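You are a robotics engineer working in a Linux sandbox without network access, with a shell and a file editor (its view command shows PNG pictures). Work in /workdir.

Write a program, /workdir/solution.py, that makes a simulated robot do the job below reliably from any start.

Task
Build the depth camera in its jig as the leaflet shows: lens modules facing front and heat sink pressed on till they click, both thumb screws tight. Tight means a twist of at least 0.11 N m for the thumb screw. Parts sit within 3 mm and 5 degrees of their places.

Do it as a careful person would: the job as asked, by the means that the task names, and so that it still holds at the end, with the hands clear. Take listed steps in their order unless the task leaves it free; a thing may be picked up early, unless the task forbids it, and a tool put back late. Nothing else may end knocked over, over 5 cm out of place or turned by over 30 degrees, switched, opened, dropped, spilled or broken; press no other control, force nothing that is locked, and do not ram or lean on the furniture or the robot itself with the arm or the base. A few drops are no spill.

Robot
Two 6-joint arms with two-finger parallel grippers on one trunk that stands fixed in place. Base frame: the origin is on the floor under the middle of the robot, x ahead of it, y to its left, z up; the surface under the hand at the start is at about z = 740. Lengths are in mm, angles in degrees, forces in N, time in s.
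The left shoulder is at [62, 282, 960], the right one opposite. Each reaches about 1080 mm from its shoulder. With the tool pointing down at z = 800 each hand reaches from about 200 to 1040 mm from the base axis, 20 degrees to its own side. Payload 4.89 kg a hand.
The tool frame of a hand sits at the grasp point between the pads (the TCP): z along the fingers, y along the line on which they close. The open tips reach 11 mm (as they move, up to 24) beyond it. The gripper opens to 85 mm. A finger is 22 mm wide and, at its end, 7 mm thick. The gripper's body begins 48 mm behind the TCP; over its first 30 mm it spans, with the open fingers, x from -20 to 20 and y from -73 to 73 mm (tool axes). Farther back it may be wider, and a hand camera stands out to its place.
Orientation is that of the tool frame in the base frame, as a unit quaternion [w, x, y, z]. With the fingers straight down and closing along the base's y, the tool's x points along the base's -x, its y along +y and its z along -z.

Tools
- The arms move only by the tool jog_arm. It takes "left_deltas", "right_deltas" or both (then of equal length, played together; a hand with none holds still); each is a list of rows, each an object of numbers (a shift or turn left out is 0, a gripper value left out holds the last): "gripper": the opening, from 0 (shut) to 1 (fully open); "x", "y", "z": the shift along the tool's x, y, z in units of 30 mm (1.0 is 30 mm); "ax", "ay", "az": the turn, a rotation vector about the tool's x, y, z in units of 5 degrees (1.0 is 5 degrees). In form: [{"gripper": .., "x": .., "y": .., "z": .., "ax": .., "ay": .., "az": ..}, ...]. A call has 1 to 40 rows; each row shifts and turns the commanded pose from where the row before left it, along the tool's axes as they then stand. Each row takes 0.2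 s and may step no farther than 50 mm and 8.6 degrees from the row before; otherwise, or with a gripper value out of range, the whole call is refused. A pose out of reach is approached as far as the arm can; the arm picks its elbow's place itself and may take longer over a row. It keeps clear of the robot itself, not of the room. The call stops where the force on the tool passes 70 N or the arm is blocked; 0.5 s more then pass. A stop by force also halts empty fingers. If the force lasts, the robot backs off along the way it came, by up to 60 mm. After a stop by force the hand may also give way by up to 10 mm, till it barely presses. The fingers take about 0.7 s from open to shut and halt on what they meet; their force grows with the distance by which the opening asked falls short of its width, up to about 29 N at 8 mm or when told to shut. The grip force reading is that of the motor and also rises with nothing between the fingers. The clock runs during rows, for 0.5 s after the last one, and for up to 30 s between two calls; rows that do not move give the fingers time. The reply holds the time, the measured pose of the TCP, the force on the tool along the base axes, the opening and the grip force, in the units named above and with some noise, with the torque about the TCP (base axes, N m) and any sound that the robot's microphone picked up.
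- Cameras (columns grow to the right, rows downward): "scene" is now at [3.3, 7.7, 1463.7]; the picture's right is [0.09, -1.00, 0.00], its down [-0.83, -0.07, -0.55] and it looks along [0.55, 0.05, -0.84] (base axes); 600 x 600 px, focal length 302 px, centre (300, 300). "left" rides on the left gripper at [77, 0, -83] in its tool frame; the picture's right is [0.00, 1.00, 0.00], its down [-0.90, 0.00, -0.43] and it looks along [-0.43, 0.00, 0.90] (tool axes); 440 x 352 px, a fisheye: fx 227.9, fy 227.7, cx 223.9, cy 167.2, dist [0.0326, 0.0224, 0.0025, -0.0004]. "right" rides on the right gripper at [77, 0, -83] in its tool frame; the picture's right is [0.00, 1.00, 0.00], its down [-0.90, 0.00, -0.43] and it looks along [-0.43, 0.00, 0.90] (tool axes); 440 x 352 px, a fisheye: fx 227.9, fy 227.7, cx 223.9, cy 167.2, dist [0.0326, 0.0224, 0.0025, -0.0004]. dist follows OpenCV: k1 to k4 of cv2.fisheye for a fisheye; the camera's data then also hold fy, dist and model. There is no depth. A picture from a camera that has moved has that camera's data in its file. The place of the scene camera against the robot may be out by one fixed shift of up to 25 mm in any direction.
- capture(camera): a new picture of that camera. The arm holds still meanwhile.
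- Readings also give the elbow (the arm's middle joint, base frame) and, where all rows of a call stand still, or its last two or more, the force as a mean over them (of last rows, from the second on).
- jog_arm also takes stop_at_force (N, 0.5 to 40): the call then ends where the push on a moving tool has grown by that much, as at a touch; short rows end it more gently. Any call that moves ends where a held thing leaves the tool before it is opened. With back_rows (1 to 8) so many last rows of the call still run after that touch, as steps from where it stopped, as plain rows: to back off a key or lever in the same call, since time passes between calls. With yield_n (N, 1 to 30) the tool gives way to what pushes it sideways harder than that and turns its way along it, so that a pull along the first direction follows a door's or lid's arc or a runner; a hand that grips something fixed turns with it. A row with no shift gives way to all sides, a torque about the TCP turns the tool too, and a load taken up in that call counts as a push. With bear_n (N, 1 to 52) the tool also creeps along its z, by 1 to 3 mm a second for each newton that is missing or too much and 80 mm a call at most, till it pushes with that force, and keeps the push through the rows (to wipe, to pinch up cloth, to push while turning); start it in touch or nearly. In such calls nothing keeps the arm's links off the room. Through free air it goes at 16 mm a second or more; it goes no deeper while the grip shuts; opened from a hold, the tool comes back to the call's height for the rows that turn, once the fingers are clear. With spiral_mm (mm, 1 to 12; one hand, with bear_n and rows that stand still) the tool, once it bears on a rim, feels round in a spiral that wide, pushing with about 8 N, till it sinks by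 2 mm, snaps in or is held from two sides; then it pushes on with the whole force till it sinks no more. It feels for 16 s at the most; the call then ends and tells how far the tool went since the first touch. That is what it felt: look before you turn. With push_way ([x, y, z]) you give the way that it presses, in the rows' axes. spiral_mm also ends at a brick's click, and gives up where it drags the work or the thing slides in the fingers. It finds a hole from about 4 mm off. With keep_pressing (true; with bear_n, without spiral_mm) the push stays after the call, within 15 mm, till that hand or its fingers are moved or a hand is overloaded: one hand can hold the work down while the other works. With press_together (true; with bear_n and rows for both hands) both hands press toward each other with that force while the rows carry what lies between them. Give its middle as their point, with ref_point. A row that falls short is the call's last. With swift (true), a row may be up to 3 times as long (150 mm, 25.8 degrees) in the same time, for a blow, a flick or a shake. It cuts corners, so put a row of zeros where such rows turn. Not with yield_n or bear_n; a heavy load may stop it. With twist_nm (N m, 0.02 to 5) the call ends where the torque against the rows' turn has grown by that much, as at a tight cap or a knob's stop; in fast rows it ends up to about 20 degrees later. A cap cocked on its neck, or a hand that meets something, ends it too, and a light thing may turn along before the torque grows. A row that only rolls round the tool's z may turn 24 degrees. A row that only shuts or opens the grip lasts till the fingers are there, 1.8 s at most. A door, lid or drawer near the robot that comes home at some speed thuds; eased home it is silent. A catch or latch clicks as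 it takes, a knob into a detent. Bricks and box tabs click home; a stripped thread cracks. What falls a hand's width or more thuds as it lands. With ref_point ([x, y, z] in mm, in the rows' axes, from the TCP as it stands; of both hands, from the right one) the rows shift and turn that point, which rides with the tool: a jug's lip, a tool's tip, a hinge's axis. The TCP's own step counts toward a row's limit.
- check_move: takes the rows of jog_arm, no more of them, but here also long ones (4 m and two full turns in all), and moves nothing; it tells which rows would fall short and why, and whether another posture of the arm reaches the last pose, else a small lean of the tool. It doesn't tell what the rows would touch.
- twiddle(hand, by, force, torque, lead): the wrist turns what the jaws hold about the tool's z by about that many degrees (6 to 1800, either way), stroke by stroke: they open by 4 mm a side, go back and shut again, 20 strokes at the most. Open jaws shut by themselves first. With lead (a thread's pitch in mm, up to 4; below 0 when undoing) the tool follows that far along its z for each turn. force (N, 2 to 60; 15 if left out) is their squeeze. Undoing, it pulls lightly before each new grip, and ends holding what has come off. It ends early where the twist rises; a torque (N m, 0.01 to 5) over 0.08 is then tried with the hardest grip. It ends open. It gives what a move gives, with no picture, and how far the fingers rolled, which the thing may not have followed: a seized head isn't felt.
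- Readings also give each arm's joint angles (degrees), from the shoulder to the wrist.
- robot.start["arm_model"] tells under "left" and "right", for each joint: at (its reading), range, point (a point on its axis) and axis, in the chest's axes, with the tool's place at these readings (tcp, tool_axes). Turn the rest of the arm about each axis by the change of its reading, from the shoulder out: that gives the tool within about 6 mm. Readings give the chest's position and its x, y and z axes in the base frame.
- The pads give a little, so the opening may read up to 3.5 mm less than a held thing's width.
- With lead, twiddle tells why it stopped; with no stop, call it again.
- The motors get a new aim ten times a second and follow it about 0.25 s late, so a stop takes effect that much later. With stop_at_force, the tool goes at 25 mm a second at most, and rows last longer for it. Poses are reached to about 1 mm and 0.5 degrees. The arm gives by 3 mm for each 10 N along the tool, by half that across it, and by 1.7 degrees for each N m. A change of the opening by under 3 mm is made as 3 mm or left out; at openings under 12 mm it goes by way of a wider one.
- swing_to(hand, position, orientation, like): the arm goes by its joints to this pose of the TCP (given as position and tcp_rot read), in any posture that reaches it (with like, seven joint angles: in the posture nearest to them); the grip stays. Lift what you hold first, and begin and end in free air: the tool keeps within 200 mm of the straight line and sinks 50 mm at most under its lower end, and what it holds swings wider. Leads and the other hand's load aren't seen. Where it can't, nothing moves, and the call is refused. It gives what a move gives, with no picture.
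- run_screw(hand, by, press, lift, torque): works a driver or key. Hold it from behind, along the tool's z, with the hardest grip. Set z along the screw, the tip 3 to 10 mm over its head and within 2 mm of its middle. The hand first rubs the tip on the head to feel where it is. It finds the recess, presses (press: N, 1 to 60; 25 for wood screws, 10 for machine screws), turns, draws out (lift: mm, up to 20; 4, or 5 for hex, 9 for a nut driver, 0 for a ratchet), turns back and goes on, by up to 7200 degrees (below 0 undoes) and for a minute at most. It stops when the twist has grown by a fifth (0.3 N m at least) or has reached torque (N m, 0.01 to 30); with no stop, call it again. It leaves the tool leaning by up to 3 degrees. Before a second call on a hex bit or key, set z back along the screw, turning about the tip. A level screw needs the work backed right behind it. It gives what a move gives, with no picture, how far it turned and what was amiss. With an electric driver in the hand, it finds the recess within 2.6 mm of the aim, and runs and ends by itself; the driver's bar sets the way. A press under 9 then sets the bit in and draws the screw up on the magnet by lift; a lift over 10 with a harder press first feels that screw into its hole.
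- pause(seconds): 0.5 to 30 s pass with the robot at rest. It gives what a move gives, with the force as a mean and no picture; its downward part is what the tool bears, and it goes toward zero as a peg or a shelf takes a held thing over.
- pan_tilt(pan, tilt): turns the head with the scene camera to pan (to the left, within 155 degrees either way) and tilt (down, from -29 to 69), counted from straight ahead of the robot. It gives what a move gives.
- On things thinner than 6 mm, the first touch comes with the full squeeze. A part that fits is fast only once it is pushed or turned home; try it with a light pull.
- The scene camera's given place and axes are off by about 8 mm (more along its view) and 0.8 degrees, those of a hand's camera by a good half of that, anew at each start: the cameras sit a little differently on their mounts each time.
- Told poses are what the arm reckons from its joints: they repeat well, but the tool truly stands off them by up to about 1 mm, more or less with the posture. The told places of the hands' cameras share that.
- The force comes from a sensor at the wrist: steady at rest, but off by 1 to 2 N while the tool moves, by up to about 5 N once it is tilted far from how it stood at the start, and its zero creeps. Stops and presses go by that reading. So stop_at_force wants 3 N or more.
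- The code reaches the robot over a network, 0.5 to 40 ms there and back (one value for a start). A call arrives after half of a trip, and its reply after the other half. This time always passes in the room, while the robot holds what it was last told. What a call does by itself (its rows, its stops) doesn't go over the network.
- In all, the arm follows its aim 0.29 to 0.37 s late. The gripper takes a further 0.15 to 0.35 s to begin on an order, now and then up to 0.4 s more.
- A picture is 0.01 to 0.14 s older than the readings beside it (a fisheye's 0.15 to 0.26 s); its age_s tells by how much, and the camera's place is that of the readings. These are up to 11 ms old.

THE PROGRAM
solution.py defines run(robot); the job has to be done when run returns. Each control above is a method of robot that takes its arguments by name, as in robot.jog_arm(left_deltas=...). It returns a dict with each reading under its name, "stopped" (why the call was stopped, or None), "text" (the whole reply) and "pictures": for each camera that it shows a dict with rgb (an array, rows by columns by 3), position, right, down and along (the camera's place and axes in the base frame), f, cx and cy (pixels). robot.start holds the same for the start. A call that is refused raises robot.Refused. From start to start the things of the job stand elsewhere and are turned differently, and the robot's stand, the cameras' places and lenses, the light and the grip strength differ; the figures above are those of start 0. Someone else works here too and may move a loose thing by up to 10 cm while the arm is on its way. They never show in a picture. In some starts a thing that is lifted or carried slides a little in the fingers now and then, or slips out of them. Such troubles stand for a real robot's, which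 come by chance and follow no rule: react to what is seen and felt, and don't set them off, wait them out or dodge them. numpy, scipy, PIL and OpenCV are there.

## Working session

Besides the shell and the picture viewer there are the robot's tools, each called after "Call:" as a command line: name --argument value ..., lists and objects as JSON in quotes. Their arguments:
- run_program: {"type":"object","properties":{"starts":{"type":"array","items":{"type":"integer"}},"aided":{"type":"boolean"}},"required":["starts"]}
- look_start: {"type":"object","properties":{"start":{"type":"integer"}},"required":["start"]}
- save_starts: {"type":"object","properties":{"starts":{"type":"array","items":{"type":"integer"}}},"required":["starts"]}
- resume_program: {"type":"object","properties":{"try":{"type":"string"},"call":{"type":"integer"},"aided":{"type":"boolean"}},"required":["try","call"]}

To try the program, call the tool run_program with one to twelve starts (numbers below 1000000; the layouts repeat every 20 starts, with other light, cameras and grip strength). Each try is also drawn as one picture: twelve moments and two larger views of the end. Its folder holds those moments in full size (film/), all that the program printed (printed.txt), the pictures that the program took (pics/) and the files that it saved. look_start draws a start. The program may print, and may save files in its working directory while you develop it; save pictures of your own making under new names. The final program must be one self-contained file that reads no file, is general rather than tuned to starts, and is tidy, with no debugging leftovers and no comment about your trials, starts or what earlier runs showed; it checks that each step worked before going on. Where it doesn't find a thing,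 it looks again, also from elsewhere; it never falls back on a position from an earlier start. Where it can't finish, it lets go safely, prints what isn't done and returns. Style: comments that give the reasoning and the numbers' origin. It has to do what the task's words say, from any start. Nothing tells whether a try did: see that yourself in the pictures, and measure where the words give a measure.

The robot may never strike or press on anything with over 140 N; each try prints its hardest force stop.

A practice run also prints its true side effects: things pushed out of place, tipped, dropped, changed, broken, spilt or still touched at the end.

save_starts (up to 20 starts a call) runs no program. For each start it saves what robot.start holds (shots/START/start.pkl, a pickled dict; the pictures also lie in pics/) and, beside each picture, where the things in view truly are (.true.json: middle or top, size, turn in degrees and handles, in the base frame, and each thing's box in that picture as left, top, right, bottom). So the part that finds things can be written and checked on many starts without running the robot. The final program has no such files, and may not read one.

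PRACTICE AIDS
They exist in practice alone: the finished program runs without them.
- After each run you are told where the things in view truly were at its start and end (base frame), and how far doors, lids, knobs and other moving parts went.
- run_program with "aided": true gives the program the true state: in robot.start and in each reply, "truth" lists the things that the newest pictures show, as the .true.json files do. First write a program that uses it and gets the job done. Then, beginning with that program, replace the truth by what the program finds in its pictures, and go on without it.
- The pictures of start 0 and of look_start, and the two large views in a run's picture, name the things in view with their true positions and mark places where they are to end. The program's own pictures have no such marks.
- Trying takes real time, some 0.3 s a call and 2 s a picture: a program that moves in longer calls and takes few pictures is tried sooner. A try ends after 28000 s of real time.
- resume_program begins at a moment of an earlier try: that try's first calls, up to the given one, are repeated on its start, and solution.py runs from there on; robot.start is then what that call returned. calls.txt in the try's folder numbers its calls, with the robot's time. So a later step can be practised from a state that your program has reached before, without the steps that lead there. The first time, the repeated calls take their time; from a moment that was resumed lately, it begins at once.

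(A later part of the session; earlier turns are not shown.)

```bash
cd /workdir && ls && wc -l src/*.py && cat build.sh
```

```text
__pycache__
build.sh
crop.py
dev
mont.py
pics
runs
shots
solution.py
src
src_v1
start0
tl.py
v
   91 src/a_geom.py
  168 src/b_shape.py
  165 src/c_parts.py
  196 src/d_view.py
  147 src/e_find.py
  146 src/f_arm.py
  189 src/g_table.py
  223 src/h_bench.py
  114 src/i_plan.py
  247 src/j_job.py
 1686 total
#!/bin/bash
# build.sh [extra dev files]: solution.py = src/* + extras
cd /workdir; cat src/*.py "$@" > solution.py; python3 -m py_compile solution.py
```

```bash
cd /workdir && cat src/j_job.py
```

```text
# ---------------------------------------------------------------------------
# The job.
# ---------------------------------------------------------------------------
PRESS = 30.0         # N: the task says that push fits take 24 N at the most; these click at about 19
TWIST = 0.16         # N m: the 0.11 asked for, and a margin for the wrist's sensor
PITCH = 0.8          # mm: the thumb screws are M5


def take_hold(bench, arm, part, grip, opening):
    """Shuts the fingers on the part. Gives its pose in the tool frame."""
    view = bench.look(arm, part.pose @ grip.pose @ shift(z=-STAND_OFF), opening)
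    screens = bench.screens(part, part.middle)
    # One view can't tell height from distance, so it corrects only the place on the bench.
    T, share = fit(part.shape, part.pose, [view], [1, 1, 0.05, 0.01, 0.01, 1], (4, 3, 2, 1.5, 1.2), screens, shift(*part.middle))
    print("hover", part.name, fmt(inv(part.pose) @ T), "share %.2f paint %.2f" % (share, paint_share(part.shape, T, [view]))) #DEV
    if share < 0.3 or paint_share(part.shape, T, [view]) < 0 or apart(T, part.pose)[0] > 3:
        raise Trouble("it is no longer where it was")
    part.pose = T
    goal = T @ grip.pose
    arm.creep(goal @ shift(z=-STAND_OFF / 2), goal)
    missed = (inv(arm.pose) @ goal)[:3, 3]
    gap = arm.grip(0)
    print("gripped", gap, arm.state[arm.side + "_finger_force"], arm.force, "missed", missed.round(2)) #DEV
    if abs(gap - grip.width) > 2.5:
        raise Trouble(f"the fingers shut to {gap} mm, not to {grip.width}")
    part.held = True
    # The pads centre the part between them; along them it stays where it was.
    return shift(*missed * (1, 0, 1)) @ inv(grip.pose)


def in_hand(part, held, view):
    """The part's pose in the tool frame, checked in a picture. Between the pads it can only slide and swivel."""
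    about = view.tool @ shift(z=20)
    T, share = fit(part.shape, view.tool @ held, [view], [0.7, 0.3, 0.05, 0.3, 0.7, 0.3], about=about)
    slid, slid_share = max((fit(part.shape, about @ shift(x, 0, 0) @ inv(about) @ view.tool @ held, [view],
                                [3, 0.3, 0.05, 0.3, 6, 0.3], (6, 4, 3, 2, 1.5, 1.2), about=about)
                            for x in (-3, 0, 3, 6)), key=lambda result: result[1])
    print("in hand", part.name, "tight", fmt(inv(about) @ T @ inv(held) @ shift(z=20)), "%.2f" % share, "loose", fmt(inv(about) @ slid @ inv(held) @ shift(z=20)), "%.2f" % slid_share, "paint %.2f" % paint_share(part.shape, T, [view]), "gap", view.gap) #DEV
    note(kind='in_hand', part=part.name, held=held, tool=view.tool, tight=inv(view.tool) @ T, loose=inv(view.tool) @ slid) #DEV
    return inv(view.tool) @ (slid if slid_share > share + 0.15 else T)


def carry(bench, arm, part, held, target):
    """Lifts the part, takes it above the target and looks at it there. Gives its pose in the hand, and the view."""
    width = arm.gap
    arm.move(shift(z=10) @ arm.aim, step=5.0, stop_at_force=15)
    bench.travel(arm, shift(z=part.hover) @ target @ inv(held), load=apply(held, part.shape.hull))
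    view = arm.look()
    if arm.gap < width - 2:
        raise Trouble("it has slipped out of the fingers")
    return in_hand(part, held, view), view


def lower(arm, goal, entry):
    """Goes straight down to the goal or to a touch. Gives the height that is left."""
    arm.creep(shift(z=entry + 3) @ goal)
    # Slowly where a touch is to be expected: at 3.5 mm a second the arm's lag adds only 2 N to it.
    heights = [entry + 3]
    while heights[-1] > -3:
        heights.append(heights[-1] - (2.5 if 5 < heights[-1] < entry - 4 else 0.7))
    arm.play([shift(z=z) @ goal for z in heights[1:]], stop_at_force=3.5)
    return arm.pose[2, 3] - goal[2, 3]


def measure_base(bench, part, views, others=()):
    """Measures anew what the part goes onto, near its seat. The board has 1.4 mm of play all round on its pins."""
    base, place = part.base, part.home[:3, 3]
    others = bench.screens(base, place) + list(others)
    starts = [(0, 0)] + [(x, y) for x in (-1.5, 1.5) for y in (-1.5, 1.5) if isinstance(base, Board)]
    return max((fit(base.shape, shift(*start) @ base.pose, views, [0.7, 0.7, 0.05, 0.01, 0.01, 0.4], others=others, about=shift(*place))
                for start in starts), key=lambda result: result[1])


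def insert(bench, arm, part, held, target):
    """Sets the part onto its seat, and presses it home if it clicks. It stays in the hand."""
    seat, picked = inv(part.base.pose) @ target, held
    for aside in part.asides:
        held, view = carry(bench, arm, part, picked, target)
        # The base is measured in the same picture as the part, so that the camera's own error drops out.
        base, share = measure_base(bench, part, [view], [(part.shape, view.tool @ held)])
        goal = base @ seat @ aside @ inv(held)
        print("base", fmt(inv(part.base.pose) @ base), "%.2f" % share) #DEV
        idle = arm.force
        height = lower(arm, goal, part.entry) - part.loose
        print("lowered %.2f" % height, "aside", fmt(aside), "dxy", (arm.pose - goal)[:2, 3].round(2), "F", (arm.force - idle).round(1), arm.state[arm.side + "_torque"]) #DEV
        # A rim and the rest before the click are too near in height to be told apart by a touch.
        if height < (2.6 if part.clicks else 1.8) and (not part.clicks or press(arm, idle)):
            return held, idle
    raise Trouble("it does not go into its seat")


def press(arm, idle):
    """Presses down in steps of 6 N. Tells whether the part clicked."""
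    clicks = arm.clicks
    for _ in range(12):
        push = (arm.force - idle)[2]
        print("   press z %.2f F" % arm.pose[2, 3], (arm.force - idle).round(1)) #DEV
        if arm.clicks > clicks or push > PRESS - 2:
            break
        arm.play([shift(z=-GIVE * min(6.0, PRESS - push) * t) @ arm.aim for t in (0.5, 1, 1)])
    ease_off(arm, idle)
    return arm.clicks > clicks


def ease_off(arm, idle):
    push = (arm.force - idle)[2]
    if push > 2:
        arm.play([shift(z=GIVE * push) @ arm.aim] * 2)


def tighten(arm, part):
    """Turns the screw in until it is tight."""
    # The thread takes 4.5 mm, or about 2050 degrees; half as much again is allowed for it to catch.
    left = 3100
    while left > 0:
        reply = arm.call("twiddle", hand=arm.side, by=1080, force=15, torque=TWIST, lead=PITCH)
        arm.aim = arm.pose
        left -= max(abs(reply.get("fingers rolled", 0)), 360)
        print("twiddled z %.2f" % (arm.pose[2, 3] - part.home[2, 3]), "dxy", (arm.pose - part.home)[:2, 3].round(2), reply["stopped"], arm.force, left) #DEV
        if reply["stopped"]:
            if "torque asked for" in reply["stopped"]:
                return
            break
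    raise Trouble("it has not come tight")


def let_go(arm, part):
    """Opens the fingers just enough and draws them back."""
    if arm.state[arm.side + "_finger_force"] > 3:
        arm.grip(arm.gap + part.release)
    part.held = False
    arm.move(arm.aim @ shift(z=-10), arm.aim @ shift(z=-35), step=12)


def confirm(bench, arm, part):
    """Measures the part at its seat."""
    views = bench.look_closely(arm, apply(part.home, part.shape.centre), CLOSE_LOOKS)
    if isinstance(part.base, Part):
        # The board and the cover can shift a little under the fingers; what is fitted to them goes along.
        base, share = measure_base(bench, part, views, [(part.shape, part.home)])
        print("base now", fmt(inv(part.base.home) @ base), "%.2f" % share) #DEV
        for other in bench.parts:
            if other.base is part.base and other.seated:
                other.pose = base @ inv(part.base.pose) @ other.pose
        part.base.pose = base
    home = min((part.home @ s for s in part.symmetries), key=lambda T: apart(T, part.pose)[1])
    middle = apply(home, part.shape.centre)
    screens = bench.screens(part, middle)
    tilt = 0.3 if isinstance(part, Screw) else 1.5    # a screw's own outline tells little of its tilt
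    starts = [(0, 0, 0), (0, 0, 3), (0, 0, 6)] + [(x, y, 0) for x in (-1.5, 1.5) for y in (-1.5, 1.5)]
    part.pose, share = max((fit(part.shape, shift(*start) @ home, views, [2, 2, 2, tilt, tilt, 2], others=screens, about=shift(*middle))
                            for start in starts), key=lambda result: result[1])
    beside, above, turned = part.off_seat()
    print("confirm", part.name, fmt(inv(home) @ part.pose), "beside %.1f above %.1f turned %.1f share %.2f" % (beside, above, turned, share), "paint %.2f" % paint_share(part.shape, part.pose, views)) #DEV
    if share < 0.3:
        raise Trouble("it is not to be seen at its seat")
    # The task allows 3 mm and 5 degrees; the rest is left for the error of this measure.
    if np.hypot(beside, max(above, 0)) > 2.4 or turned > 4:
        raise Trouble(f"it is {beside:.1f} mm beside its seat, {above:.1f} mm above it and turned by {turned:.0f} degrees")
    # The seats are level and at known heights, more exactly so than the pictures tell.
    part.pose = shift(*part.pose[:2, 3], home[2, 3]) @ turn(z=heading(part.pose[:3, 0]))


def set_down(bench, arm, part, held, target):
    held, _ = carry(bench, arm, part, held, target)
    lower(arm, target @ inv(held), 8)
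    part.pose = arm.pose @ held


def attempt(bench, part):
    """Brings the part one step nearer to being fitted. Tells whether it is fitted now."""
    arm = bench.find(part)
    beside, above, turned = part.off_seat()
    screw = isinstance(part, Screw)
    in_seat = beside < (4 if screw else 1.5) and above < part.loose + 2 and turned < (22 if screw else 4)
    if in_seat and screw:
        part.pose = shift(z=np.clip(above, 0, part.loose)) @ part.home
    grip, opening, target, seating = plan(bench, arm, part, in_seat)
    final, idle, held = seating and grip.seats, arm.force, None
    try:
        held = take_hold(bench, arm, part, grip, opening)
        if not seating:
            set_down(bench, arm, part, held, target)
        elif not in_seat:
            held, idle = insert(bench, arm, part, held, target)
            part.pose = arm.pose @ held
        elif part.clicks:
            press(arm, idle)
        if final and screw:
            tighten(arm, part)
        let_go(arm, part)
    except Trouble:
        recover(bench, arm, part, grip, held)
        raise
    part.last_seen = part.middle
    if final:
        confirm(bench, arm, part)
    return final


def recover(bench, arm, part, grip, held):
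    """Leaves the part at rest and the hand empty and clear, whatever went wrong."""
    if part.held and abs(arm.gap - grip.width) < 2.5 and arm.state[arm.side + "_finger_force"] > 3:
        try:
            set_down(bench, arm, part, held, part.pose)    # where it was taken from
        except Trouble:
            arm.play([shift(z=-z) @ arm.aim for z in np.arange(2, 80, 2)], stop_at_force=4)
            part.pose = arm.pose @ held
    elif part.held:
        part.pose, part.last_seen = None, arm.pose[:3, 3]
    try:
        let_go(arm, part)
    except Trouble:
        arm.play(arm.route([shift(z=40) @ arm.aim], 10))


def install(bench, part):
    troubles = 0
    for _ in range(12):
        try:
            if attempt(bench, part):
                part.seated = True
                print(f"The {part.name} is fitted.")
                return
        except Trouble as trouble:
            print(f"The {part.name}: {trouble}.")
            troubles += 1
            if troubles == 7 or isinstance(trouble, Lost):
                break
    raise Trouble(f"the {part.name} could not be fitted")


def run(robot):
    bench = Bench(robot)
    try:
        bench.survey()
        for part in bench.parts:
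            install(bench, part)
    except (Trouble, robot.Refused) as trouble:
        print(f"Giving up: {trouble}. Not fitted: " + ", ".join(part.name for part in bench.parts if not part.seated) + ".")
    for arm in bench.arms.values():
        try:
            bench.park(arm)
        except (Trouble, robot.Refused) as trouble:
            print(f"The {arm.side} arm is not parked: {trouble}.")
```

```bash
cd /workdir && cat src/f_arm.py src/g_table.py
```

```text
# ---------------------------------------------------------------------------
# The arms.
# ---------------------------------------------------------------------------
FULL_GAP = 85.0
FINGERS_DOWN = turn(y=180)     # the task's "straight down" pose: the camera is on the robot's side
GIVE = 0.5                     # mm that the arm gives for each newton, as measured when it presses down


class Trouble(Exception):
    """A step did not come out as it should."""


class Lost(Trouble):
    """A part is not to be found."""


def hand_down(position, bearing=0.0, lean=0.0):
    """The tool pointing down, its camera looking towards that heading; a lean above 0 raises the camera."""
    return shift(*position) @ turn(z=bearing) @ FINGERS_DOWN @ turn(y=lean)


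class Arm:
    def __init__(self, robot, side, state):
        self.robot, self.side, self.state = robot, side, state
        self.sign = 1 if side == "left" else -1
        # The TCP's reading stands off the camera's told place by a fixed fraction of a mm. The camera's counts.
        told = robot.start["pictures"][side]
        self.bias = (frame(told["position"], told["along"], told["down"]) @ inv(MOUNT))[:3, 3] - state[side + "_position"]
        self.mount_error, self.offset = np.eye(4), np.zeros(3)    # of the camera on the hand, of the arm in the room
        self.aim = self.pose    # the commanded pose, which the rows of jog_arm build on
        self.base_joint = np.array(robot.start["arm_model"][side]["point"][0][:2])
        self.greys, self.clicks = [], 0

    @property
    def pose(self):
        w, x, y, z = self.state[self.side + "_tcp_rot"]
        return pose(self.state[self.side + "_position"] + self.bias + self.offset,
                    Rotation.from_quat([x, y, z, w]).as_matrix())

    @property
    def white(self):
        """The bench's grey as this camera shows it. The first pictures show the most of the bench."""
        return np.median(self.greys[:5], 0)

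    @property
    def gap(self):
        return self.state[self.side + "_finger_gap"]

    @property
    def force(self):
        return np.array(self.state.get(self.side + "_mean force", self.state[self.side + "_ft_force"]))

    def call(self, control, **arguments):
        reply = getattr(self.robot, control)(**arguments)
        if "clock" in reply:
            self.state.clear()
            self.state.update(reply)
        self.clicks += any(sound in str(reply.get("heard")) for sound in ("snap", "click"))
        return reply

    def look(self):
        picture = self.call("capture", camera=self.side)["pictures"][self.side]
        self.greys.append(bench_colour(picture["rgb"]) if len(self.greys) < 5 else None)
        return View(picture, self)

    def split(self, T):
        """A tool pose as its lean (a rotation vector) and its heading, counted from the middle of the wrist's range."""
        lean = tipping(UP, -T[:3, 2])
        bearing = heading(-(turn(*-lean) @ T)[:3, 0])
        return lean, wrap(bearing - self.middle(T[:3, 3]))

    def middle(self, position):
        """The heading of the arm's plane, at which the last joint reads 0. The wrist stands 134 mm off that plane."""
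        out = position[:2] - self.base_joint
        return heading(out) + self.sign * np.degrees(np.arcsin(134 / max(np.linalg.norm(out), 200)))

    def path(self, start, goal, step):
        """Poses along a straight line. The turn goes the way that keeps the last joint within its 175 degrees."""
        (lean0, roll0), (lean1, roll1) = self.split(start), self.split(goal)
        a, b = start[:3, 3], goal[:3, 3]
        bearing0, bearing1 = roll0 + self.middle(a), roll1 + self.middle(b)
        turning = np.linalg.norm(lean1 - lean0) + abs(bearing1 - bearing0)
        n = int(max(np.linalg.norm(b - a) / step, turning / 8)) + 1
        return [shift(*(a + t * (b - a))) @ turn(*(lean0 + t * (lean1 - lean0)))
                @ turn(z=bearing0 + t * (bearing1 - bearing0)) @ FINGERS_DOWN for t in np.arange(1, n + 1) / n]

    def rows(self, poses):
        steps = [inv(a) @ b for a, b in zip([self.aim] + poses, poses)]
        return [dict(zip(("x", "y", "z", "ax", "ay", "az"), map(float, [*(s[:3, 3] / 30), *(rotvec(s) / 5)])))
                for s in steps]

    def play(self, poses, gap=None, **options):
        """Runs through the poses. Gives the reason if the robot stopped on the way."""
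        for i in range(0, len(poses), 40):
            part = poses[i:i + 40]
            rows = self.rows(part)
            if gap is not None and i == 0:
                rows[0]["gripper"] = float(np.clip(gap / FULL_GAP, 0, 1))
            stopped = self.call("jog_arm", **{self.side + "_deltas": rows}, **options)["stopped"]
            if not stopped:
                self.aim = part[-1]
                continue
            # After a touch the commanded pose stays on the row's line; after any other stop it is the measured one.
            row = min(int(re.search(r"row (\d+)|$", stopped)[1] or 1), len(part))
            before, after = ([self.aim] + part)[row - 1:row + 1]
            way = unit((after - before)[:3, 3])
            on_line = shift(*way * (way @ (self.pose - after)[:3, 3])) @ after
            self.aim = on_line if "row's line" in stopped and max(apart(on_line, self.pose)) < 1.5 else self.pose
            return stopped
        return None

    def route(self, goals, step):
        poses = [self.aim]
        for goal in goals:
            poses += self.path(poses[-1], goal, step)
        return poses[1:]

    def reaches(self, *goals):
        poses = self.route(goals, 100)
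        poses = poses[::-(len(poses) // 40 + 1)][::-1]    # check_move takes 40 rows, but long ones
        return "short" not in self.call("check_move", **{self.side + "_deltas": self.rows(poses)})["text"]

    def follow(self, poses, gap=None, **options):
        """Runs through poses in free air and comes to rest there."""
        # Two rows of rest: the arm follows 0.37 s late at the worst, and a picture may be 0.26 s old.
        stopped = self.play(poses + poses[-1:] * 2, gap, **options)
        if stopped:
            raise Trouble(f"the {self.side} arm stopped: {stopped}")
        # Errors in the commanded pose must not add up. But each pose is also missed by up to 0.5 mm at random,
        # so only a part of a small difference is taken over.
        off = inv(self.aim) @ self.pose
        gains = (0.4, 0.2) if max(apart(self.aim, self.pose)) < 1.5 else (1, 1)
        self.aim = self.aim @ motion([*gains[0] * off[:3, 3], *gains[1] * rotvec(off)])

    def move(self, *goals, step=45.0, **options):
        self.follow(self.route(goals, step), **options)

    def creep(self, *goals):
        """Moves close by things, and stops at a touch. The force reading is off by up to 2 N in motion."""
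        self.move(*goals, step=5.0, stop_at_force=6)

    def grip(self, gap):
        self.play([self.aim], gap)
        return self.gap


# ---------------------------------------------------------------------------
# The loose parts: how each may lie, how it can be held and where it goes.
# ---------------------------------------------------------------------------
Grip = namedtuple("Grip", "pose width cost seats")    # the tool in the part's frame; seats: it fits into the case


def top_grips(tips, closing, width, asides):
    """Grips from above with the finger tips at tips or, at some cost, beside or above that place."""
    return [Grip(frame(tips, -UP, way * closing) @ shift(aside, 0, -higher - tip_reach(width)), width,
                 2 * abs(aside) + 3 * higher, True)
            for way in (1, -1) for higher in (0, 3) for aside in asides]


def slant_grips(middle, closing, width):
    """Grips from all round the closing line, to turn a part over or to take it out of a tight spot."""
    return [Grip(frame(middle, np.cross(closing, (0.6, 0.5, 0.4)) if closing[2] else -UP, way * closing)
                 @ turn(y=slant) @ shift(aside, 0, depth - tip_reach(width)), width, 3 * abs(aside) + 4 * (4 - depth), False)
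            for way in (1, -1) for slant in range(0, 360, 15) for depth in (4, 2, 0, -2) for aside in (0, -2, 2)]


class Thing:
    def __init__(self, name, shape, place=None):
        self.name, self.shape, self.pose = name, shape, place

    @property
    def middle(self):
        return apply(self.pose, self.shape.centre)


class Part(Thing):
    """A thing that goes onto its base, at seat (in the base's frame)."""
    ups, tilt = [UP], 15      # the axes that may point up where it lies, and by how much they may be off
    twins = []                # changes of its pose that leave it looking much the same
    symmetries = [np.eye(4)]  # changes of its pose in which it fits just as well
    rests = [UP]              # the axes that may point up where it is put down: each is a quarter turn from the first
    sure = 0.5                # the share of its edges that must agree in every view; look-alikes stay below it
    clicks = False
    loose = 0.0               # mm that it stands above its seat before it is pressed or screwed home
    release = 6.0             # mm by which the fingers open at the seat
    # Where it is tried, one after the other. Arm and cameras together are good to about 1 mm.
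    asides = [np.eye(4)] + [shift(*r * level(first + step)) for r, first in ((1.2, 0), (2.2, 30))
                            for step in (0, 180, 60, 240, 120, 300)]

    def __init__(self, name, shape, base, seat):
        super().__init__(name, shape)
        self.base, self.seat = base, seat
        self.seated = self.held = False
        self.last_seen = None

    @property
    def home(self):
        return self.base.pose @ self.seat

    def off_seat(self):
        """By how much it is beside its seat, above it, and turned from it."""
        off = apply(inv(self.home), self.middle) - self.shape.centre
        return np.hypot(*off[:2]), off[2], min(apart(self.pose, self.home @ s)[1] for s in self.symmetries)

    def plain(self, T):
        """One pose for all those that can't be told apart."""
        return T

    def odds(self, T):
        """What speaks for a pose besides the picture, in shares of agreeing edges."""
        return 0.0


class Board(Part):
    side, paint, size = "left", "green", 80
    grips = top_grips((0, 4, CAN_TOP - 10), Y, 12, (0, -6, 6))
    hover, entry = 45, 5


class Lens(Part):
    side, size, ups, tilt, clicks = "left", 18, [UP, -Y], 25, True
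    twins = [around((0, 0, 10.5), turn(y=roll)) for roll in (90, 180, 270)]
    rests = [UP, X, -X, -Y]
    # In the case the fingers have room only before and behind a module: one of them bears on the barrel's rim.
    grips = (top_grips((0, -2.8, 6), Y, 21.6, (0, -3, 3))
             + slant_grips((0, -2.8, 10), Y, 21.6) + slant_grips((0, 0, 10), X, 18))
    hover, entry, loose = 30, 2.7, 1.0

    def __init__(self, paint, board):
        super().__init__(paint + " lens module", lens_shape(paint), board, shift(*SOCKETS[paint], BOARD_TOP))
        self.paint = paint

    def odds(self, T):
        # The chamfer is out of sight on an upright model, which so has fewer edges that can disagree.
        return 0.08 * (T[2, 2] < 0.5 and np.abs(T[2, :3]).max() > 0.9999)


class Sink(Part):
    side, paint, size, ups, clicks = "left", "fins", 36, [UP, Y], True
    sure = 0.6
    symmetries = [np.eye(4), turn(z=180)]
    rests = [UP, Y, -Y]
    grips = top_grips((0, 0, 7), X, 36, (0, -3, 3)) + slant_grips((0, 0, 9), X, 36) + slant_grips((0, 0, 9), Y, 18)
    hover, entry, loose = 30, 2.0, 1.4


class Plate(Part):
    side, paint, size, ups, tilt = "right", "teal", 94, [UP, Y], 10
    # The lens barrels stand close behind the plate: the fingers take only its top 6.5 mm.
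    grips = top_grips((0, 0, 24.7), Y, 4, (0, -10, 10))
    rests = []
    hover, entry = 42, 32
    release = 10.0    # below 12 mm the gripper would first open wider
    # Its chamfers centre it from side to side, but each end has to hit a slot that is only 1.4 mm wider than it.
    asides = [shift(y=y) @ turn(z=yaw) for y, yaw in ((0, 0), (0.7, 0), (-0.7, 0), (0, 0.8), (0, -0.8), (1.4, 0), (-1.4, 0),
                                                      (0.7, 0.8), (-0.7, -0.8), (0.7, -0.8), (-0.7, 0.8), (0, 0))]

    def plain(self, T):
        return T if T[0, 1] > 0 else T @ turn(z=180)    # in its holder its back is away from the robot


class Cover(Part):
    side, paint, size, tilt = "right", "beige", 100, 10
    twins = [turn(z=180)]
    grips = top_grips((0, -2, 2.5), X, 15.5, (0, -12, 12))
    hover, entry = 30, 5


class Screw(Part):
    side, paint, size, ups, tilt = "right", "black", 18, [UP, X], 25
    # By its paint the head is much like a ball: its axis may point any way.
    twins = [around((0, 0, HEAD_HEIGHT / 2), turn(*slant * level(bearing)))
             for slant, step in ((45, 60), (90, 30), (135, 60), (180, 360)) for bearing in range(0, 360, step)]
    sure = 0.43
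    symmetries = [turn(z=bearing) for bearing in range(0, 360, 15)]
    rests = [X, -X]
    grips = ([grip for bearing in range(0, 180, 15) for grip in top_grips((0, 0, 3), level(bearing), 17.6, (0,))]
             + [grip for bearing in range(0, 180, 30) for grip in slant_grips((0, 0, 7), level(bearing), 17.6)])
    hover, entry, loose = 30, SHAFT_LENGTH, 4.2

    def plain(self, T):
        across = np.cross(UP, T[:3, 2])
        return frame(T[:3, 3], T[:3, 2], across if np.linalg.norm(across) > 0.01 else Y)


def parts_in_order(case):
    """The leaflet's steps."""
    board = Board("circuit board", board_shape(), case, BOARD_IN_CASE)
    cover = Cover("cover", cover_shape(), case, COVER_IN_CASE)
    return [board, *(Lens(paint, board) for paint in ("red", "yellow", "blue")),
            Sink("heat sink", sink_shape(), board, shift(*SOCKETS["heat sink"], CHIP_TOP)),
            Plate("face plate", plate_shape(), case, PLATE_IN_CASE), cover,
            *(Screw(side + " thumb screw", screw_shape(), cover, shift(*post, 0))
              for side, post in zip(("left", "right"), POSTS))]


def recognise(part, spot, views, others, pads):
    """The pose of the part near that spot, and how sure it is: the least that any one view agrees with it."""
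    shape = part.shape

    def merit(result):
        T, share = result
        # Nothing sinks into the ground; what seems to hover is fitted wrongly, unless it lies on something else.
        return share + 0.5 * paint_share(shape, T, views) + part.odds(T) - 0.05 * abs(min(over_ground(shape, T, pads), 2))

    guesses = [T @ twin for up in part.ups for T in search(shape, spot, views, [up], part.tilt)[0][:1]
               for twin in [np.eye(4)] + part.twins]
    rough = [fit(shape, T, views, [3, 3, 3, 8, 8, 8], (4, 3, 2, 1.5), others, T @ shift(*shape.centre)) for T in guesses]
    results = []
    for T, _ in sorted(rough, key=merit, reverse=True)[:6]:
        T, share = settle(shape, [T], views, others, 6)
        T = part.plain(T)
        results.append((T, share))
        # Most things lie flat, and a fit can be some degrees off: the flat pose wins unless it fits clearly worse.
        axis = max(np.vstack([T[:3, :3].T, -T[:3, :3].T]), key=lambda axis: axis[2])
        if angle(axis, UP) < 15:
            T = around(apply(T, shape.centre), turn(*tipping(axis, UP))) @ T
            T, share = settle(shape, [T, shift(z=-over_ground(shape, T, pads)) @ T], views, others, 0.01)
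            results.append((part.plain(T), share + 0.08))
    global LAST; LAST=[(float(merit(r)),float(r[1]),r[0]) for r in results]
    T = max(results, key=merit)[0]
    gap = over_ground(shape, T, pads)
    if abs(gap) < 1.3:    # it lies on the ground, whose height is known better than the pictures tell
        T = fit(shape, shift(z=-gap) @ T, views, [1, 1, 0.01, 0.01, 0.01, 1], (1.5, 1.2), others, shift(*apply(T, shape.centre)))[0]
    painted = paint_share(shape, T, views) > 0.2
    return T, painted * min(agreement(shape, T, [view], others) for view in views)


def over_ground(shape, T, pads):
    """How far the shape is above the bench and the pads that lie on it."""
    points = apply(T, shape.hull)
    on_pad = np.any([(np.abs(apply(inv(pad), points)[:, :2]) < (113, 98)).all(1) for pad in pads], 0)
    return (points[:, 2] - np.where(on_pad, PAD_Z, BENCH_Z)).min()
```

```bash
cd /workdir && cat src/h_bench.py src/i_plan.py
```

```text
# ---------------------------------------------------------------------------
# What is known of the bench, and the looks that find it out.
# ---------------------------------------------------------------------------
CLOSE_LOOKS = [(-45, -15), (0, 12), (45, -15)]    # bearing and lean: three lines of sight about 45 degrees apart
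LOOKOUT_Z = 1060.0                                # from here one picture takes in a whole pad and what is round it


def looking_at(point, bearing, lean, distance):
    """The tool pose that shows the point a little above the picture's middle, clear of the fingers."""
    T = hand_down((0, 0, 0), bearing, lean)
    return shift(*(point - apply(T @ MOUNT, (0, -0.09 * distance, distance)))) @ T


def lookout(x, y, z=LOOKOUT_Z):
    """The tool pose with the camera at that place, looking nearly straight down."""
    return looking_at(np.array([x, y, z]), 0, 15, 0)


class Bench:
    def __init__(self, robot):
        state = dict(robot.start)
        self.arms = {side: Arm(robot, side, state) for side in ("left", "right")}
        self.case = Thing("case", CASE)
        self.pads = {side: Thing(side + " pad", pad_shape(side)) for side in self.arms}
        self.parts = parts_in_order(self.case)
        self.parked = set()

    def things(self, but=None):
        return [thing for thing in (self.case, *self.pads.values(), *self.parts) if thing.pose is not None and thing is not but]

    def screens(self, but, point):
        """The things near that point whose places are known well enough to tell what they hide."""
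        return [(thing.shape, thing.pose) for thing in self.things(but) if getattr(thing, "seated", True)
                and np.linalg.norm(thing.middle - point) < thing.shape.radius + 100]

    # ----- Getting about -----

    def travel(self, arm, goal, gap=None, load=None):
        """Moves up, over the highest thing on the bench and down to goal. load: points that ride with the tool."""
        body = [hand_shape(round(g), True).hull for g in (arm.gap, arm.gap if gap is None else gap)]
        body = np.vstack(body + ([] if load is None else [load]))
        ceiling = 10 + max([JIG_Z + CASE_TOP] + [apply(t.pose, t.shape.hull)[:, 2].max() for t in self.things()
                                                 if not getattr(t, "held", False)])

        def raised(T):
            return shift(z=max(0.0, ceiling - apply(T, body)[:, 2].min())) @ T

        stops = [raised(arm.aim), raised(goal)]
        if self.case.pose is not None and np.linalg.norm((goal - arm.aim)[:2, 3]) > 100:
            # Leaflets stand along the back of the bench: a longer way sideways is gone in front of them.
            front = self.case.pose[0, 3] + 60
            stops[1:1] = [shift(x=front - T[0, 3]) @ T for T in stops if T[0, 3] > front + 20]
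        poses = [arm.aim]
        for i, stop in enumerate(stops + [goal]):
            if np.abs(stop - poses[-1]).max() > 1e-6:
                leg = arm.path(poses[-1], stop, 35)
                poses += [raised(T) for T in leg] if 0 < i < len(stops) else leg
        arm.follow(poses[1:] or poses, gap)

    def park(self, arm):
        if arm.side not in self.parked:
            self.travel(arm, hand_down((420, arm.sign * 480, 1000)), FULL_GAP)
            self.parked.add(arm.side)

    def use(self, side):
        """That arm, with the other one out of its way."""
        self.park(self.arms["left" if side == "right" else "right"])
        self.parked.discard(side)
        return self.arms[side]

    def arm_for(self, part, point):
        """The arm on the side of the part's pad, unless the point is well over on the other side."""
        across = point[1] - self.case.pose[1, 3]
        return self.use(part.side if abs(across) < 150 else "left" if across > 0 else "right")

    def look(self, arm, T, gap=FULL_GAP):
        self.travel(arm, T, gap)
        return arm.look()

    def look_closely(self, arm, point, looks, distance=175):
        if arm.split(arm.aim)[1] + arm.middle(arm.aim[:3, 3]) > 0:
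            looks = looks[::-1]    # begin with the bearing that is nearer
        views = []
        for bearing, lean in looks:
            # Very near the robot and very far from it, some leans are out of reach.
            poses = [looking_at(point, bearing, lean + change, distance) for change in (0, 12, -12, -24)]
            views.append(self.look(arm, next((T for T in poses if arm.reaches(T)), poses[0])))
        return views

    # ----- The first look round -----

    def survey(self):
        views = []
        for side in ("right", "left"):
            arm = self.use(side)
            self.calibrate(arm)
            own = [self.look(arm, T) for T in self.lookouts(arm)]
            beside = [p for p in spots("pink", 200, own) if arm.sign * (p - self.case.middle)[1] > 0]
            T, share = find_pad(self.pads[side].shape, own, beside[:1])
            if share > 0.3:
                self.pads[side].pose = shift(z=PAD_Z - T[2, 3]) @ T
            views += own
        # The heat sink comes last: anything of bare metal looks like it, and by then the rest is accounted for.
        for part in sorted(self.parts, key=lambda part: isinstance(part, Sink)):
            part.pose = next(iter(self.sightings(part, views)), None)
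            part.last_seen = None if part.pose is None else part.middle

    def lookouts(self, arm):
        x, y = self.case.pose[:2, 3]
        return [lookout(x - 90, y + arm.sign * 140), lookout(x - 40, y + arm.sign * 330)]

    def calibrate(self, arm):
        """Looks at the case from four sides, to learn where the camera truly sits and where the case is."""
        for x, y in ((600, 30), (520, -120), (520, 180), (680, 30)):
            case = self.case.pose
            if case is None:
                view = self.look(arm, lookout(x, y))
                case, share = find_case(view, spots("beige", 100, [view])[:3])
                if share < 0.5:    # the case gives 0.65 or more, anything else under 0.5
                    continue
                case = shift(*case[:2, 3], JIG_Z) @ turn(z=heading(case[:3, 0]))
            # The third look is with the fingers nearly shut, which shows their pads.
            looks = [(-90 * arm.sign, 0, 130, FULL_GAP), (0, 0, 130, FULL_GAP), (0, -25, 100, 20), (90 * arm.sign, 0, 130, FULL_GAP)]
            views = [self.look(arm, hand_down(case[:3, 3] + up * UP + (0 if lean else 15) * level(bearing), bearing, lean), gap)
                     for bearing, lean, up, gap in looks]
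            case, share = calibrate(arm, views, case)
            print(f"{arm.side} calib", fmt(case), share, fmt(arm.mount_error)) #DEV
            if share > 0.45:
                if self.case.pose is None:
                    self.case.pose = shift(*case[:2, 3], JIG_Z) @ turn(z=heading(case[:3, 0]))
                # Each arm reckons its place up to 1 mm off. From here on both count from the case.
                arm.offset = (self.case.pose - case)[:3, 3]
                arm.aim = shift(*arm.offset) @ arm.aim
                return
            arm.mount_error = np.eye(4)
        raise Trouble("the case can't be made out")

    # ----- Finding a part -----

    def sightings(self, part, views, near=None):
        """Rough poses that the part may have by these views, the likeliest first."""
        if near is None:    # the middle of its pad, give or take
            near = self.case.middle + (0, 260 * self.arms[part.side].sign, 0)

        def doubt(spot):
            # Plugs, leads and the leaflet's drawings can look like parts, but they lie farther off or are known.
            column = np.array([(*spot[:2], z) for z in np.arange(BENCH_Z, BENCH_Z + 60, 4)])
            taken = any(t.shape.distance(apply(inv(t.pose), column)).min() < 4
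                        for t in self.things(part) if t not in self.pads.values())
            return 0.5 * taken + max(0.0, np.linalg.norm((spot - near)[:2]) - 140) / 300

        # The bench's front edge is 250 mm before the case.
        places = [spot for spot in spots(part.paint, part.size, views) if -240 < spot[0] - self.case.middle[0] < 300]
        found = []
        for rank, spot in sorted(enumerate(places), key=lambda place: 0.04 * place[0] + doubt(place[1]))[:5]:
            nearest = sorted(views, key=lambda view: np.linalg.norm(view.pose[:3, 3] - spot))[:2]
            T = search(part.shape, self.on_top(part, spot), nearest, part.ups, part.tilt)[0][0]
            T, share = fit(part.shape, T, nearest, [3, 3, 3, 6, 6, 6], about=T @ shift(*part.shape.centre))
            looks = share + paint_share(part.shape, T, nearest)
            if looks > 0.4:
                found.append((looks - 0.04 * rank - doubt(apply(T, part.shape.centre)), T))
        print("sightings", part.name, [(round(float(m), 2), apply(T, part.shape.centre).round().tolist()) for m, T in found]) #DEV
        return [T for _, T in sorted(found, key=lambda f: -f[0])]

    def on_top(self, part, spot):
        """The spot at the height at which a small thing would lie there."""
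        column = np.array([(*spot[:2], z) for z in np.arange(BENCH_Z, BENCH_Z + 70, 2)])
        solid = np.any([shape.distance(apply(inv(T), column)) < 1 for shape, T in self.screens(part, spot)] + [column[:, 2] == BENCH_Z], 0)
        return column[solid][-1] + 10 * UP

    def leads(self, part):
        """Points at which to look for the part: where it was, then what ever wider looks turn up."""
        if part.pose is not None:
            yield part.middle
        x, y = self.case.pose[:2, 3]
        if part.last_seen is not None:
            near = part.last_seen
            arm = self.arm_for(part, near)
            views = [self.look(arm, lookout(np.clip(near[0] - 60, 380, x + 60), near[1] + aside)) for aside in (-60, 60)]
            yield from (apply(T, part.shape.centre) for T in self.sightings(part, views, near)[:3])
        for low in (False, True):
            for side in sorted(self.arms, key=lambda side: side != part.side):
                arm = self.use(side)
                places = [lookout(max(x - back, 380), y + arm.sign * out, 960) for back, way in ((200, 1), (20, -1))
                          for out in (40, 220, 400)[::way]] if low else self.lookouts(arm)
                views = [self.look(arm, T) for T in places]
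                yield from (apply(T, part.shape.centre) for T in self.sightings(part, views)[:3])

    def find(self, part):
        """Measures how the part lies. Gives the arm that did so, which is the one to take it."""
        tried = []
        for point in self.leads(part):
            arm = self.arm_for(part, point)
            # A place that turns up again may hold the part half hidden: look from other sides, and ask for less.
            again = min(2, sum(np.linalg.norm((point - p)[:2]) < 20 for p in tried))
            tried.append(point)
            views = self.look_closely(arm, point, [(b + (0, 50, -50)[again], lean + 5 * again) for b, lean in CLOSE_LOOKS])
            if self.make_out(part, point, views, part.sure - 0.05 * again):
                for other in self.parts:    # the fingers will have to get past its neighbours
                    if other is not part and not other.seated and other.pose is not None:
                        if np.linalg.norm(other.middle - part.middle) < other.shape.radius + part.shape.radius + 30:
                            self.make_out(other, other.middle, views, other.sure - 0.15)
                return arm
            part.pose = None
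        raise Lost(f"the {part.name} is nowhere to be seen")

    def make_out(self, part, point, views, needed):
        pads = [pad.pose for pad in self.pads.values() if pad.pose is not None]
        T, sure = recognise(part, point, views, self.screens(part, point), pads)
        middle = apply(T, part.shape.centre)
        print("make_out", part.name, np.round(point), "->", fmt(T), "tilt %.0f sure %.2f" % (angle(T[:3, 2], UP), sure)) #DEV
        same = [other for other in self.parts if other is not part and other.pose is not None
                and other.paint == part.paint and np.linalg.norm(other.middle - middle) < 10]
        if sure < needed or any(other.seated for other in same):
            return False
        for other in same:    # the two screws are alike: they swap their names
            other.pose, other.last_seen = part.pose, part.last_seen
            if other.pose is not None and np.linalg.norm(other.middle - middle) < 10:
                other.pose = None
        part.pose, part.last_seen = T, middle
        return True


# ---------------------------------------------------------------------------
# Choosing a grip, and where to take the part with it.
# ---------------------------------------------------------------------------
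Plan = namedtuple("Plan", "grip opening target seating")
STAND_OFF = 45.0    # mm before the grip at which the camera has a last clear look
# The outermost points of the hand, its camera and the wrist, in the tool frame.
OUTLINE = np.array([(0, 73, -50), (0, -73, -50), (100, 0, -80), (100, 0, -130)]
                   + [(*55 * level(a)[:2], -back) for a in range(0, 360, 90) for back in (150, 250, 330)])


def awkwardness(bench, arm, T):
    """The cost of a tool pose: by its lean, by the wrist's roll, and by how far it may reach into a leaflet."""
    lean, roll = angle(T[:3, 2], -UP), abs(arm.split(T)[1])
    sideways = abs(90 - angle(T[:3, 1], UP))
    if lean > 62 or sideways > 42 or roll > 165:
        return np.inf
    # The leaflets stand 110 mm or more behind the case's middle, lean back by 0.6 and are 265 mm high.
    x, _, z = (apply(T, OUTLINE) - (bench.case.pose[0, 3], 0, BENCH_Z)).T
    into_leaflet = np.max(x - 110 - 0.6 * z, where=z < 300, initial=-np.inf)
    return 0.2 * lean + lean ** 2 / 200 + 0.5 * sideways + roll / 25 + 2 * max(0.0, into_leaflet + 15)


def room(shape, T, things):
    """The least distance between a shape at T and the things or the bench."""
    points = apply(T, shape.hull)
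    least, points = points[:, 2].min() - BENCH_Z, points[points[:, 2] < BENCH_Z + 80]
    for thing in things:
        near = points[np.linalg.norm(points - thing.middle, axis=1) < thing.shape.radius + 6]
        if len(near):
            least = min(least, thing.shape.distance(apply(inv(thing.pose), near)).min(),
                        shape.distance(apply(inv(T) @ thing.pose, thing.shape.hull)).min())
    return least


def finger_room(grip, opening, T, things):
    """The least room that the hand has, open or shut, at a part with pose T."""
    return min(room(hand_shape(round(gap, 1), True), T @ grip.pose, things) for gap in (opening, grip.width))


def free_places(bench, arm, part):
    """The two places on the arm's pad that are farthest from all else."""
    pad = bench.pads[arm.side]
    if pad.pose is None:
        return []
    places = apply(pad.pose, [(x, y, 0) for x in range(-75, 76, 15) for y in range(-60, 61, 15)])
    standing = np.vstack([np.vstack([apply(t.pose, t.shape.hull), t.middle]) for t in bench.things(part)])
    standing = standing[standing[:, 2] > PAD_Z + 1, :2]
    merit = np.array([min(np.linalg.norm(standing - p[:2], axis=1).min(), part.shape.radius + 45) for p in places])
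    merit -= 0.02 * np.abs(places[:, 0] - 580)    # where the arm leans most freely
    for thing in bench.things(part):
        merit -= 100 * (thing.shape.distance(apply(inv(thing.pose), places + 7 * UP)) < 6.9) * (thing is not pad)
    first = places[merit.argmax()]
    return [first, places[(merit - 100 * (np.linalg.norm(places - first, axis=1) < 50)).argmax()]]


def targets(part, grip, places):
    """Where a part may be taken with that grip: the cost, its pose there, and whether that is its seat."""
    approach = grip.pose[:3, 2]
    if not places:
        # A screw may be set into its hole with the hand aslant, to be taken anew from above.
        if grip.seats or (isinstance(part, Screw) and angle(approach, -UP) < 62):
            yield from ((0 if grip.seats else 100, part.home @ s, True) for s in part.symmetries)
        return
    for up in part.rests:
        if angle(approach, -up) < 62 and abs(grip.pose[:3, 1] @ up) < 0.1:
            lying = turn(*tipping(up, UP))
            lying[:3, 3] = -apply(lying, part.shape.centre) * (1, 1, 0) - apply(lying, part.shape.hull)[:, 2].min() * UP
            for place in places:
                for yaw in range(0, 360, 30):
                    T = shift(*place) @ turn(z=yaw) @ lying
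                    # Best upright and turned as in the case; else with its top to one side, where there is room to lean.
                    yield (0.1 * angle(T[:3, 0], part.home[:3, 0]) if up is UP else 200 + 30 * abs(T[0, 2])), T, False


def plan(bench, arm, part, in_seat=False):
    """The cheapest way to take the part to its seat; failing that, to a place from which that will be easier."""
    things = bench.things(part)
    picks = []
    for grip in part.grips:
        cost = grip.cost + awkwardness(bench, arm, part.pose @ grip.pose)
        if cost < np.inf and (grip.seats or not in_seat):
            # Wide open fingers forgive the most; narrower ones get past a neighbour.
            for opening, extra in ((grip.width + 14, 0), (max(grip.width + 7, 13), 5)):
                clear = finger_room(grip, opening, part.pose, things)
                picks.append((cost + extra + 4 * max(0.0, 3.5 - clear), clear, grip, opening))
                if clear > 3.5:
                    break
    if in_seat:
        return Plan(*min(picks, key=lambda pick: pick[0] + 20 * max(0.0, 1 - pick[1]))[2:], part.pose, True)
    # The measured poses are good to about 1 mm. As a last resort the fingers may brush a neighbour.
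    for least in (1.2, -1.5):
        for places in ([], free_places(bench, arm, part)):
            options = [(cost + extra + awkwardness(bench, arm, T @ grip.pose), Plan(grip, opening, T, seating))
                       for cost, clear, grip, opening in picks if clear > least
                       for extra, T, seating in targets(part, grip, places)]
            refusals = 0
            for cost, option in sorted(options, key=lambda option: option[0]):
                grip, _, T, seating = option
                if cost == np.inf or refusals > 40:
                    break
                if not (seating and grip.seats):
                    T = shift(z=part.loose if seating else 0) @ T
                    if finger_room(grip, grip.width + part.release, T, things) < 1.2:
                        continue
                    if not seating and room(part.shape, shift(z=3) @ T, things) < 2.5:
                        continue
                start, end = part.pose @ grip.pose, T @ grip.pose
                if arm.reaches(start @ shift(z=-STAND_OFF), start, shift(z=60) @ start, shift(z=60) @ end, end):
                    print("plan", part.name, "cost %.0f" % cost, "open", option.opening, "seating", seating, "pick", fmt(start), "lean %.0f roll %.0f" % (angle(start[:3, 2], -UP), arm.split(start)[1]), "end", fmt(end), "lean %.0f roll %.0f" % (angle(end[:3, 2], -UP), arm.split(end)[1]), "room %.1f" % finger_room(grip, option.opening, part.pose, things)) #DEV
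                    return option
                refusals += 1
    raise Trouble(f"the fingers can't get at the {part.name}")
```

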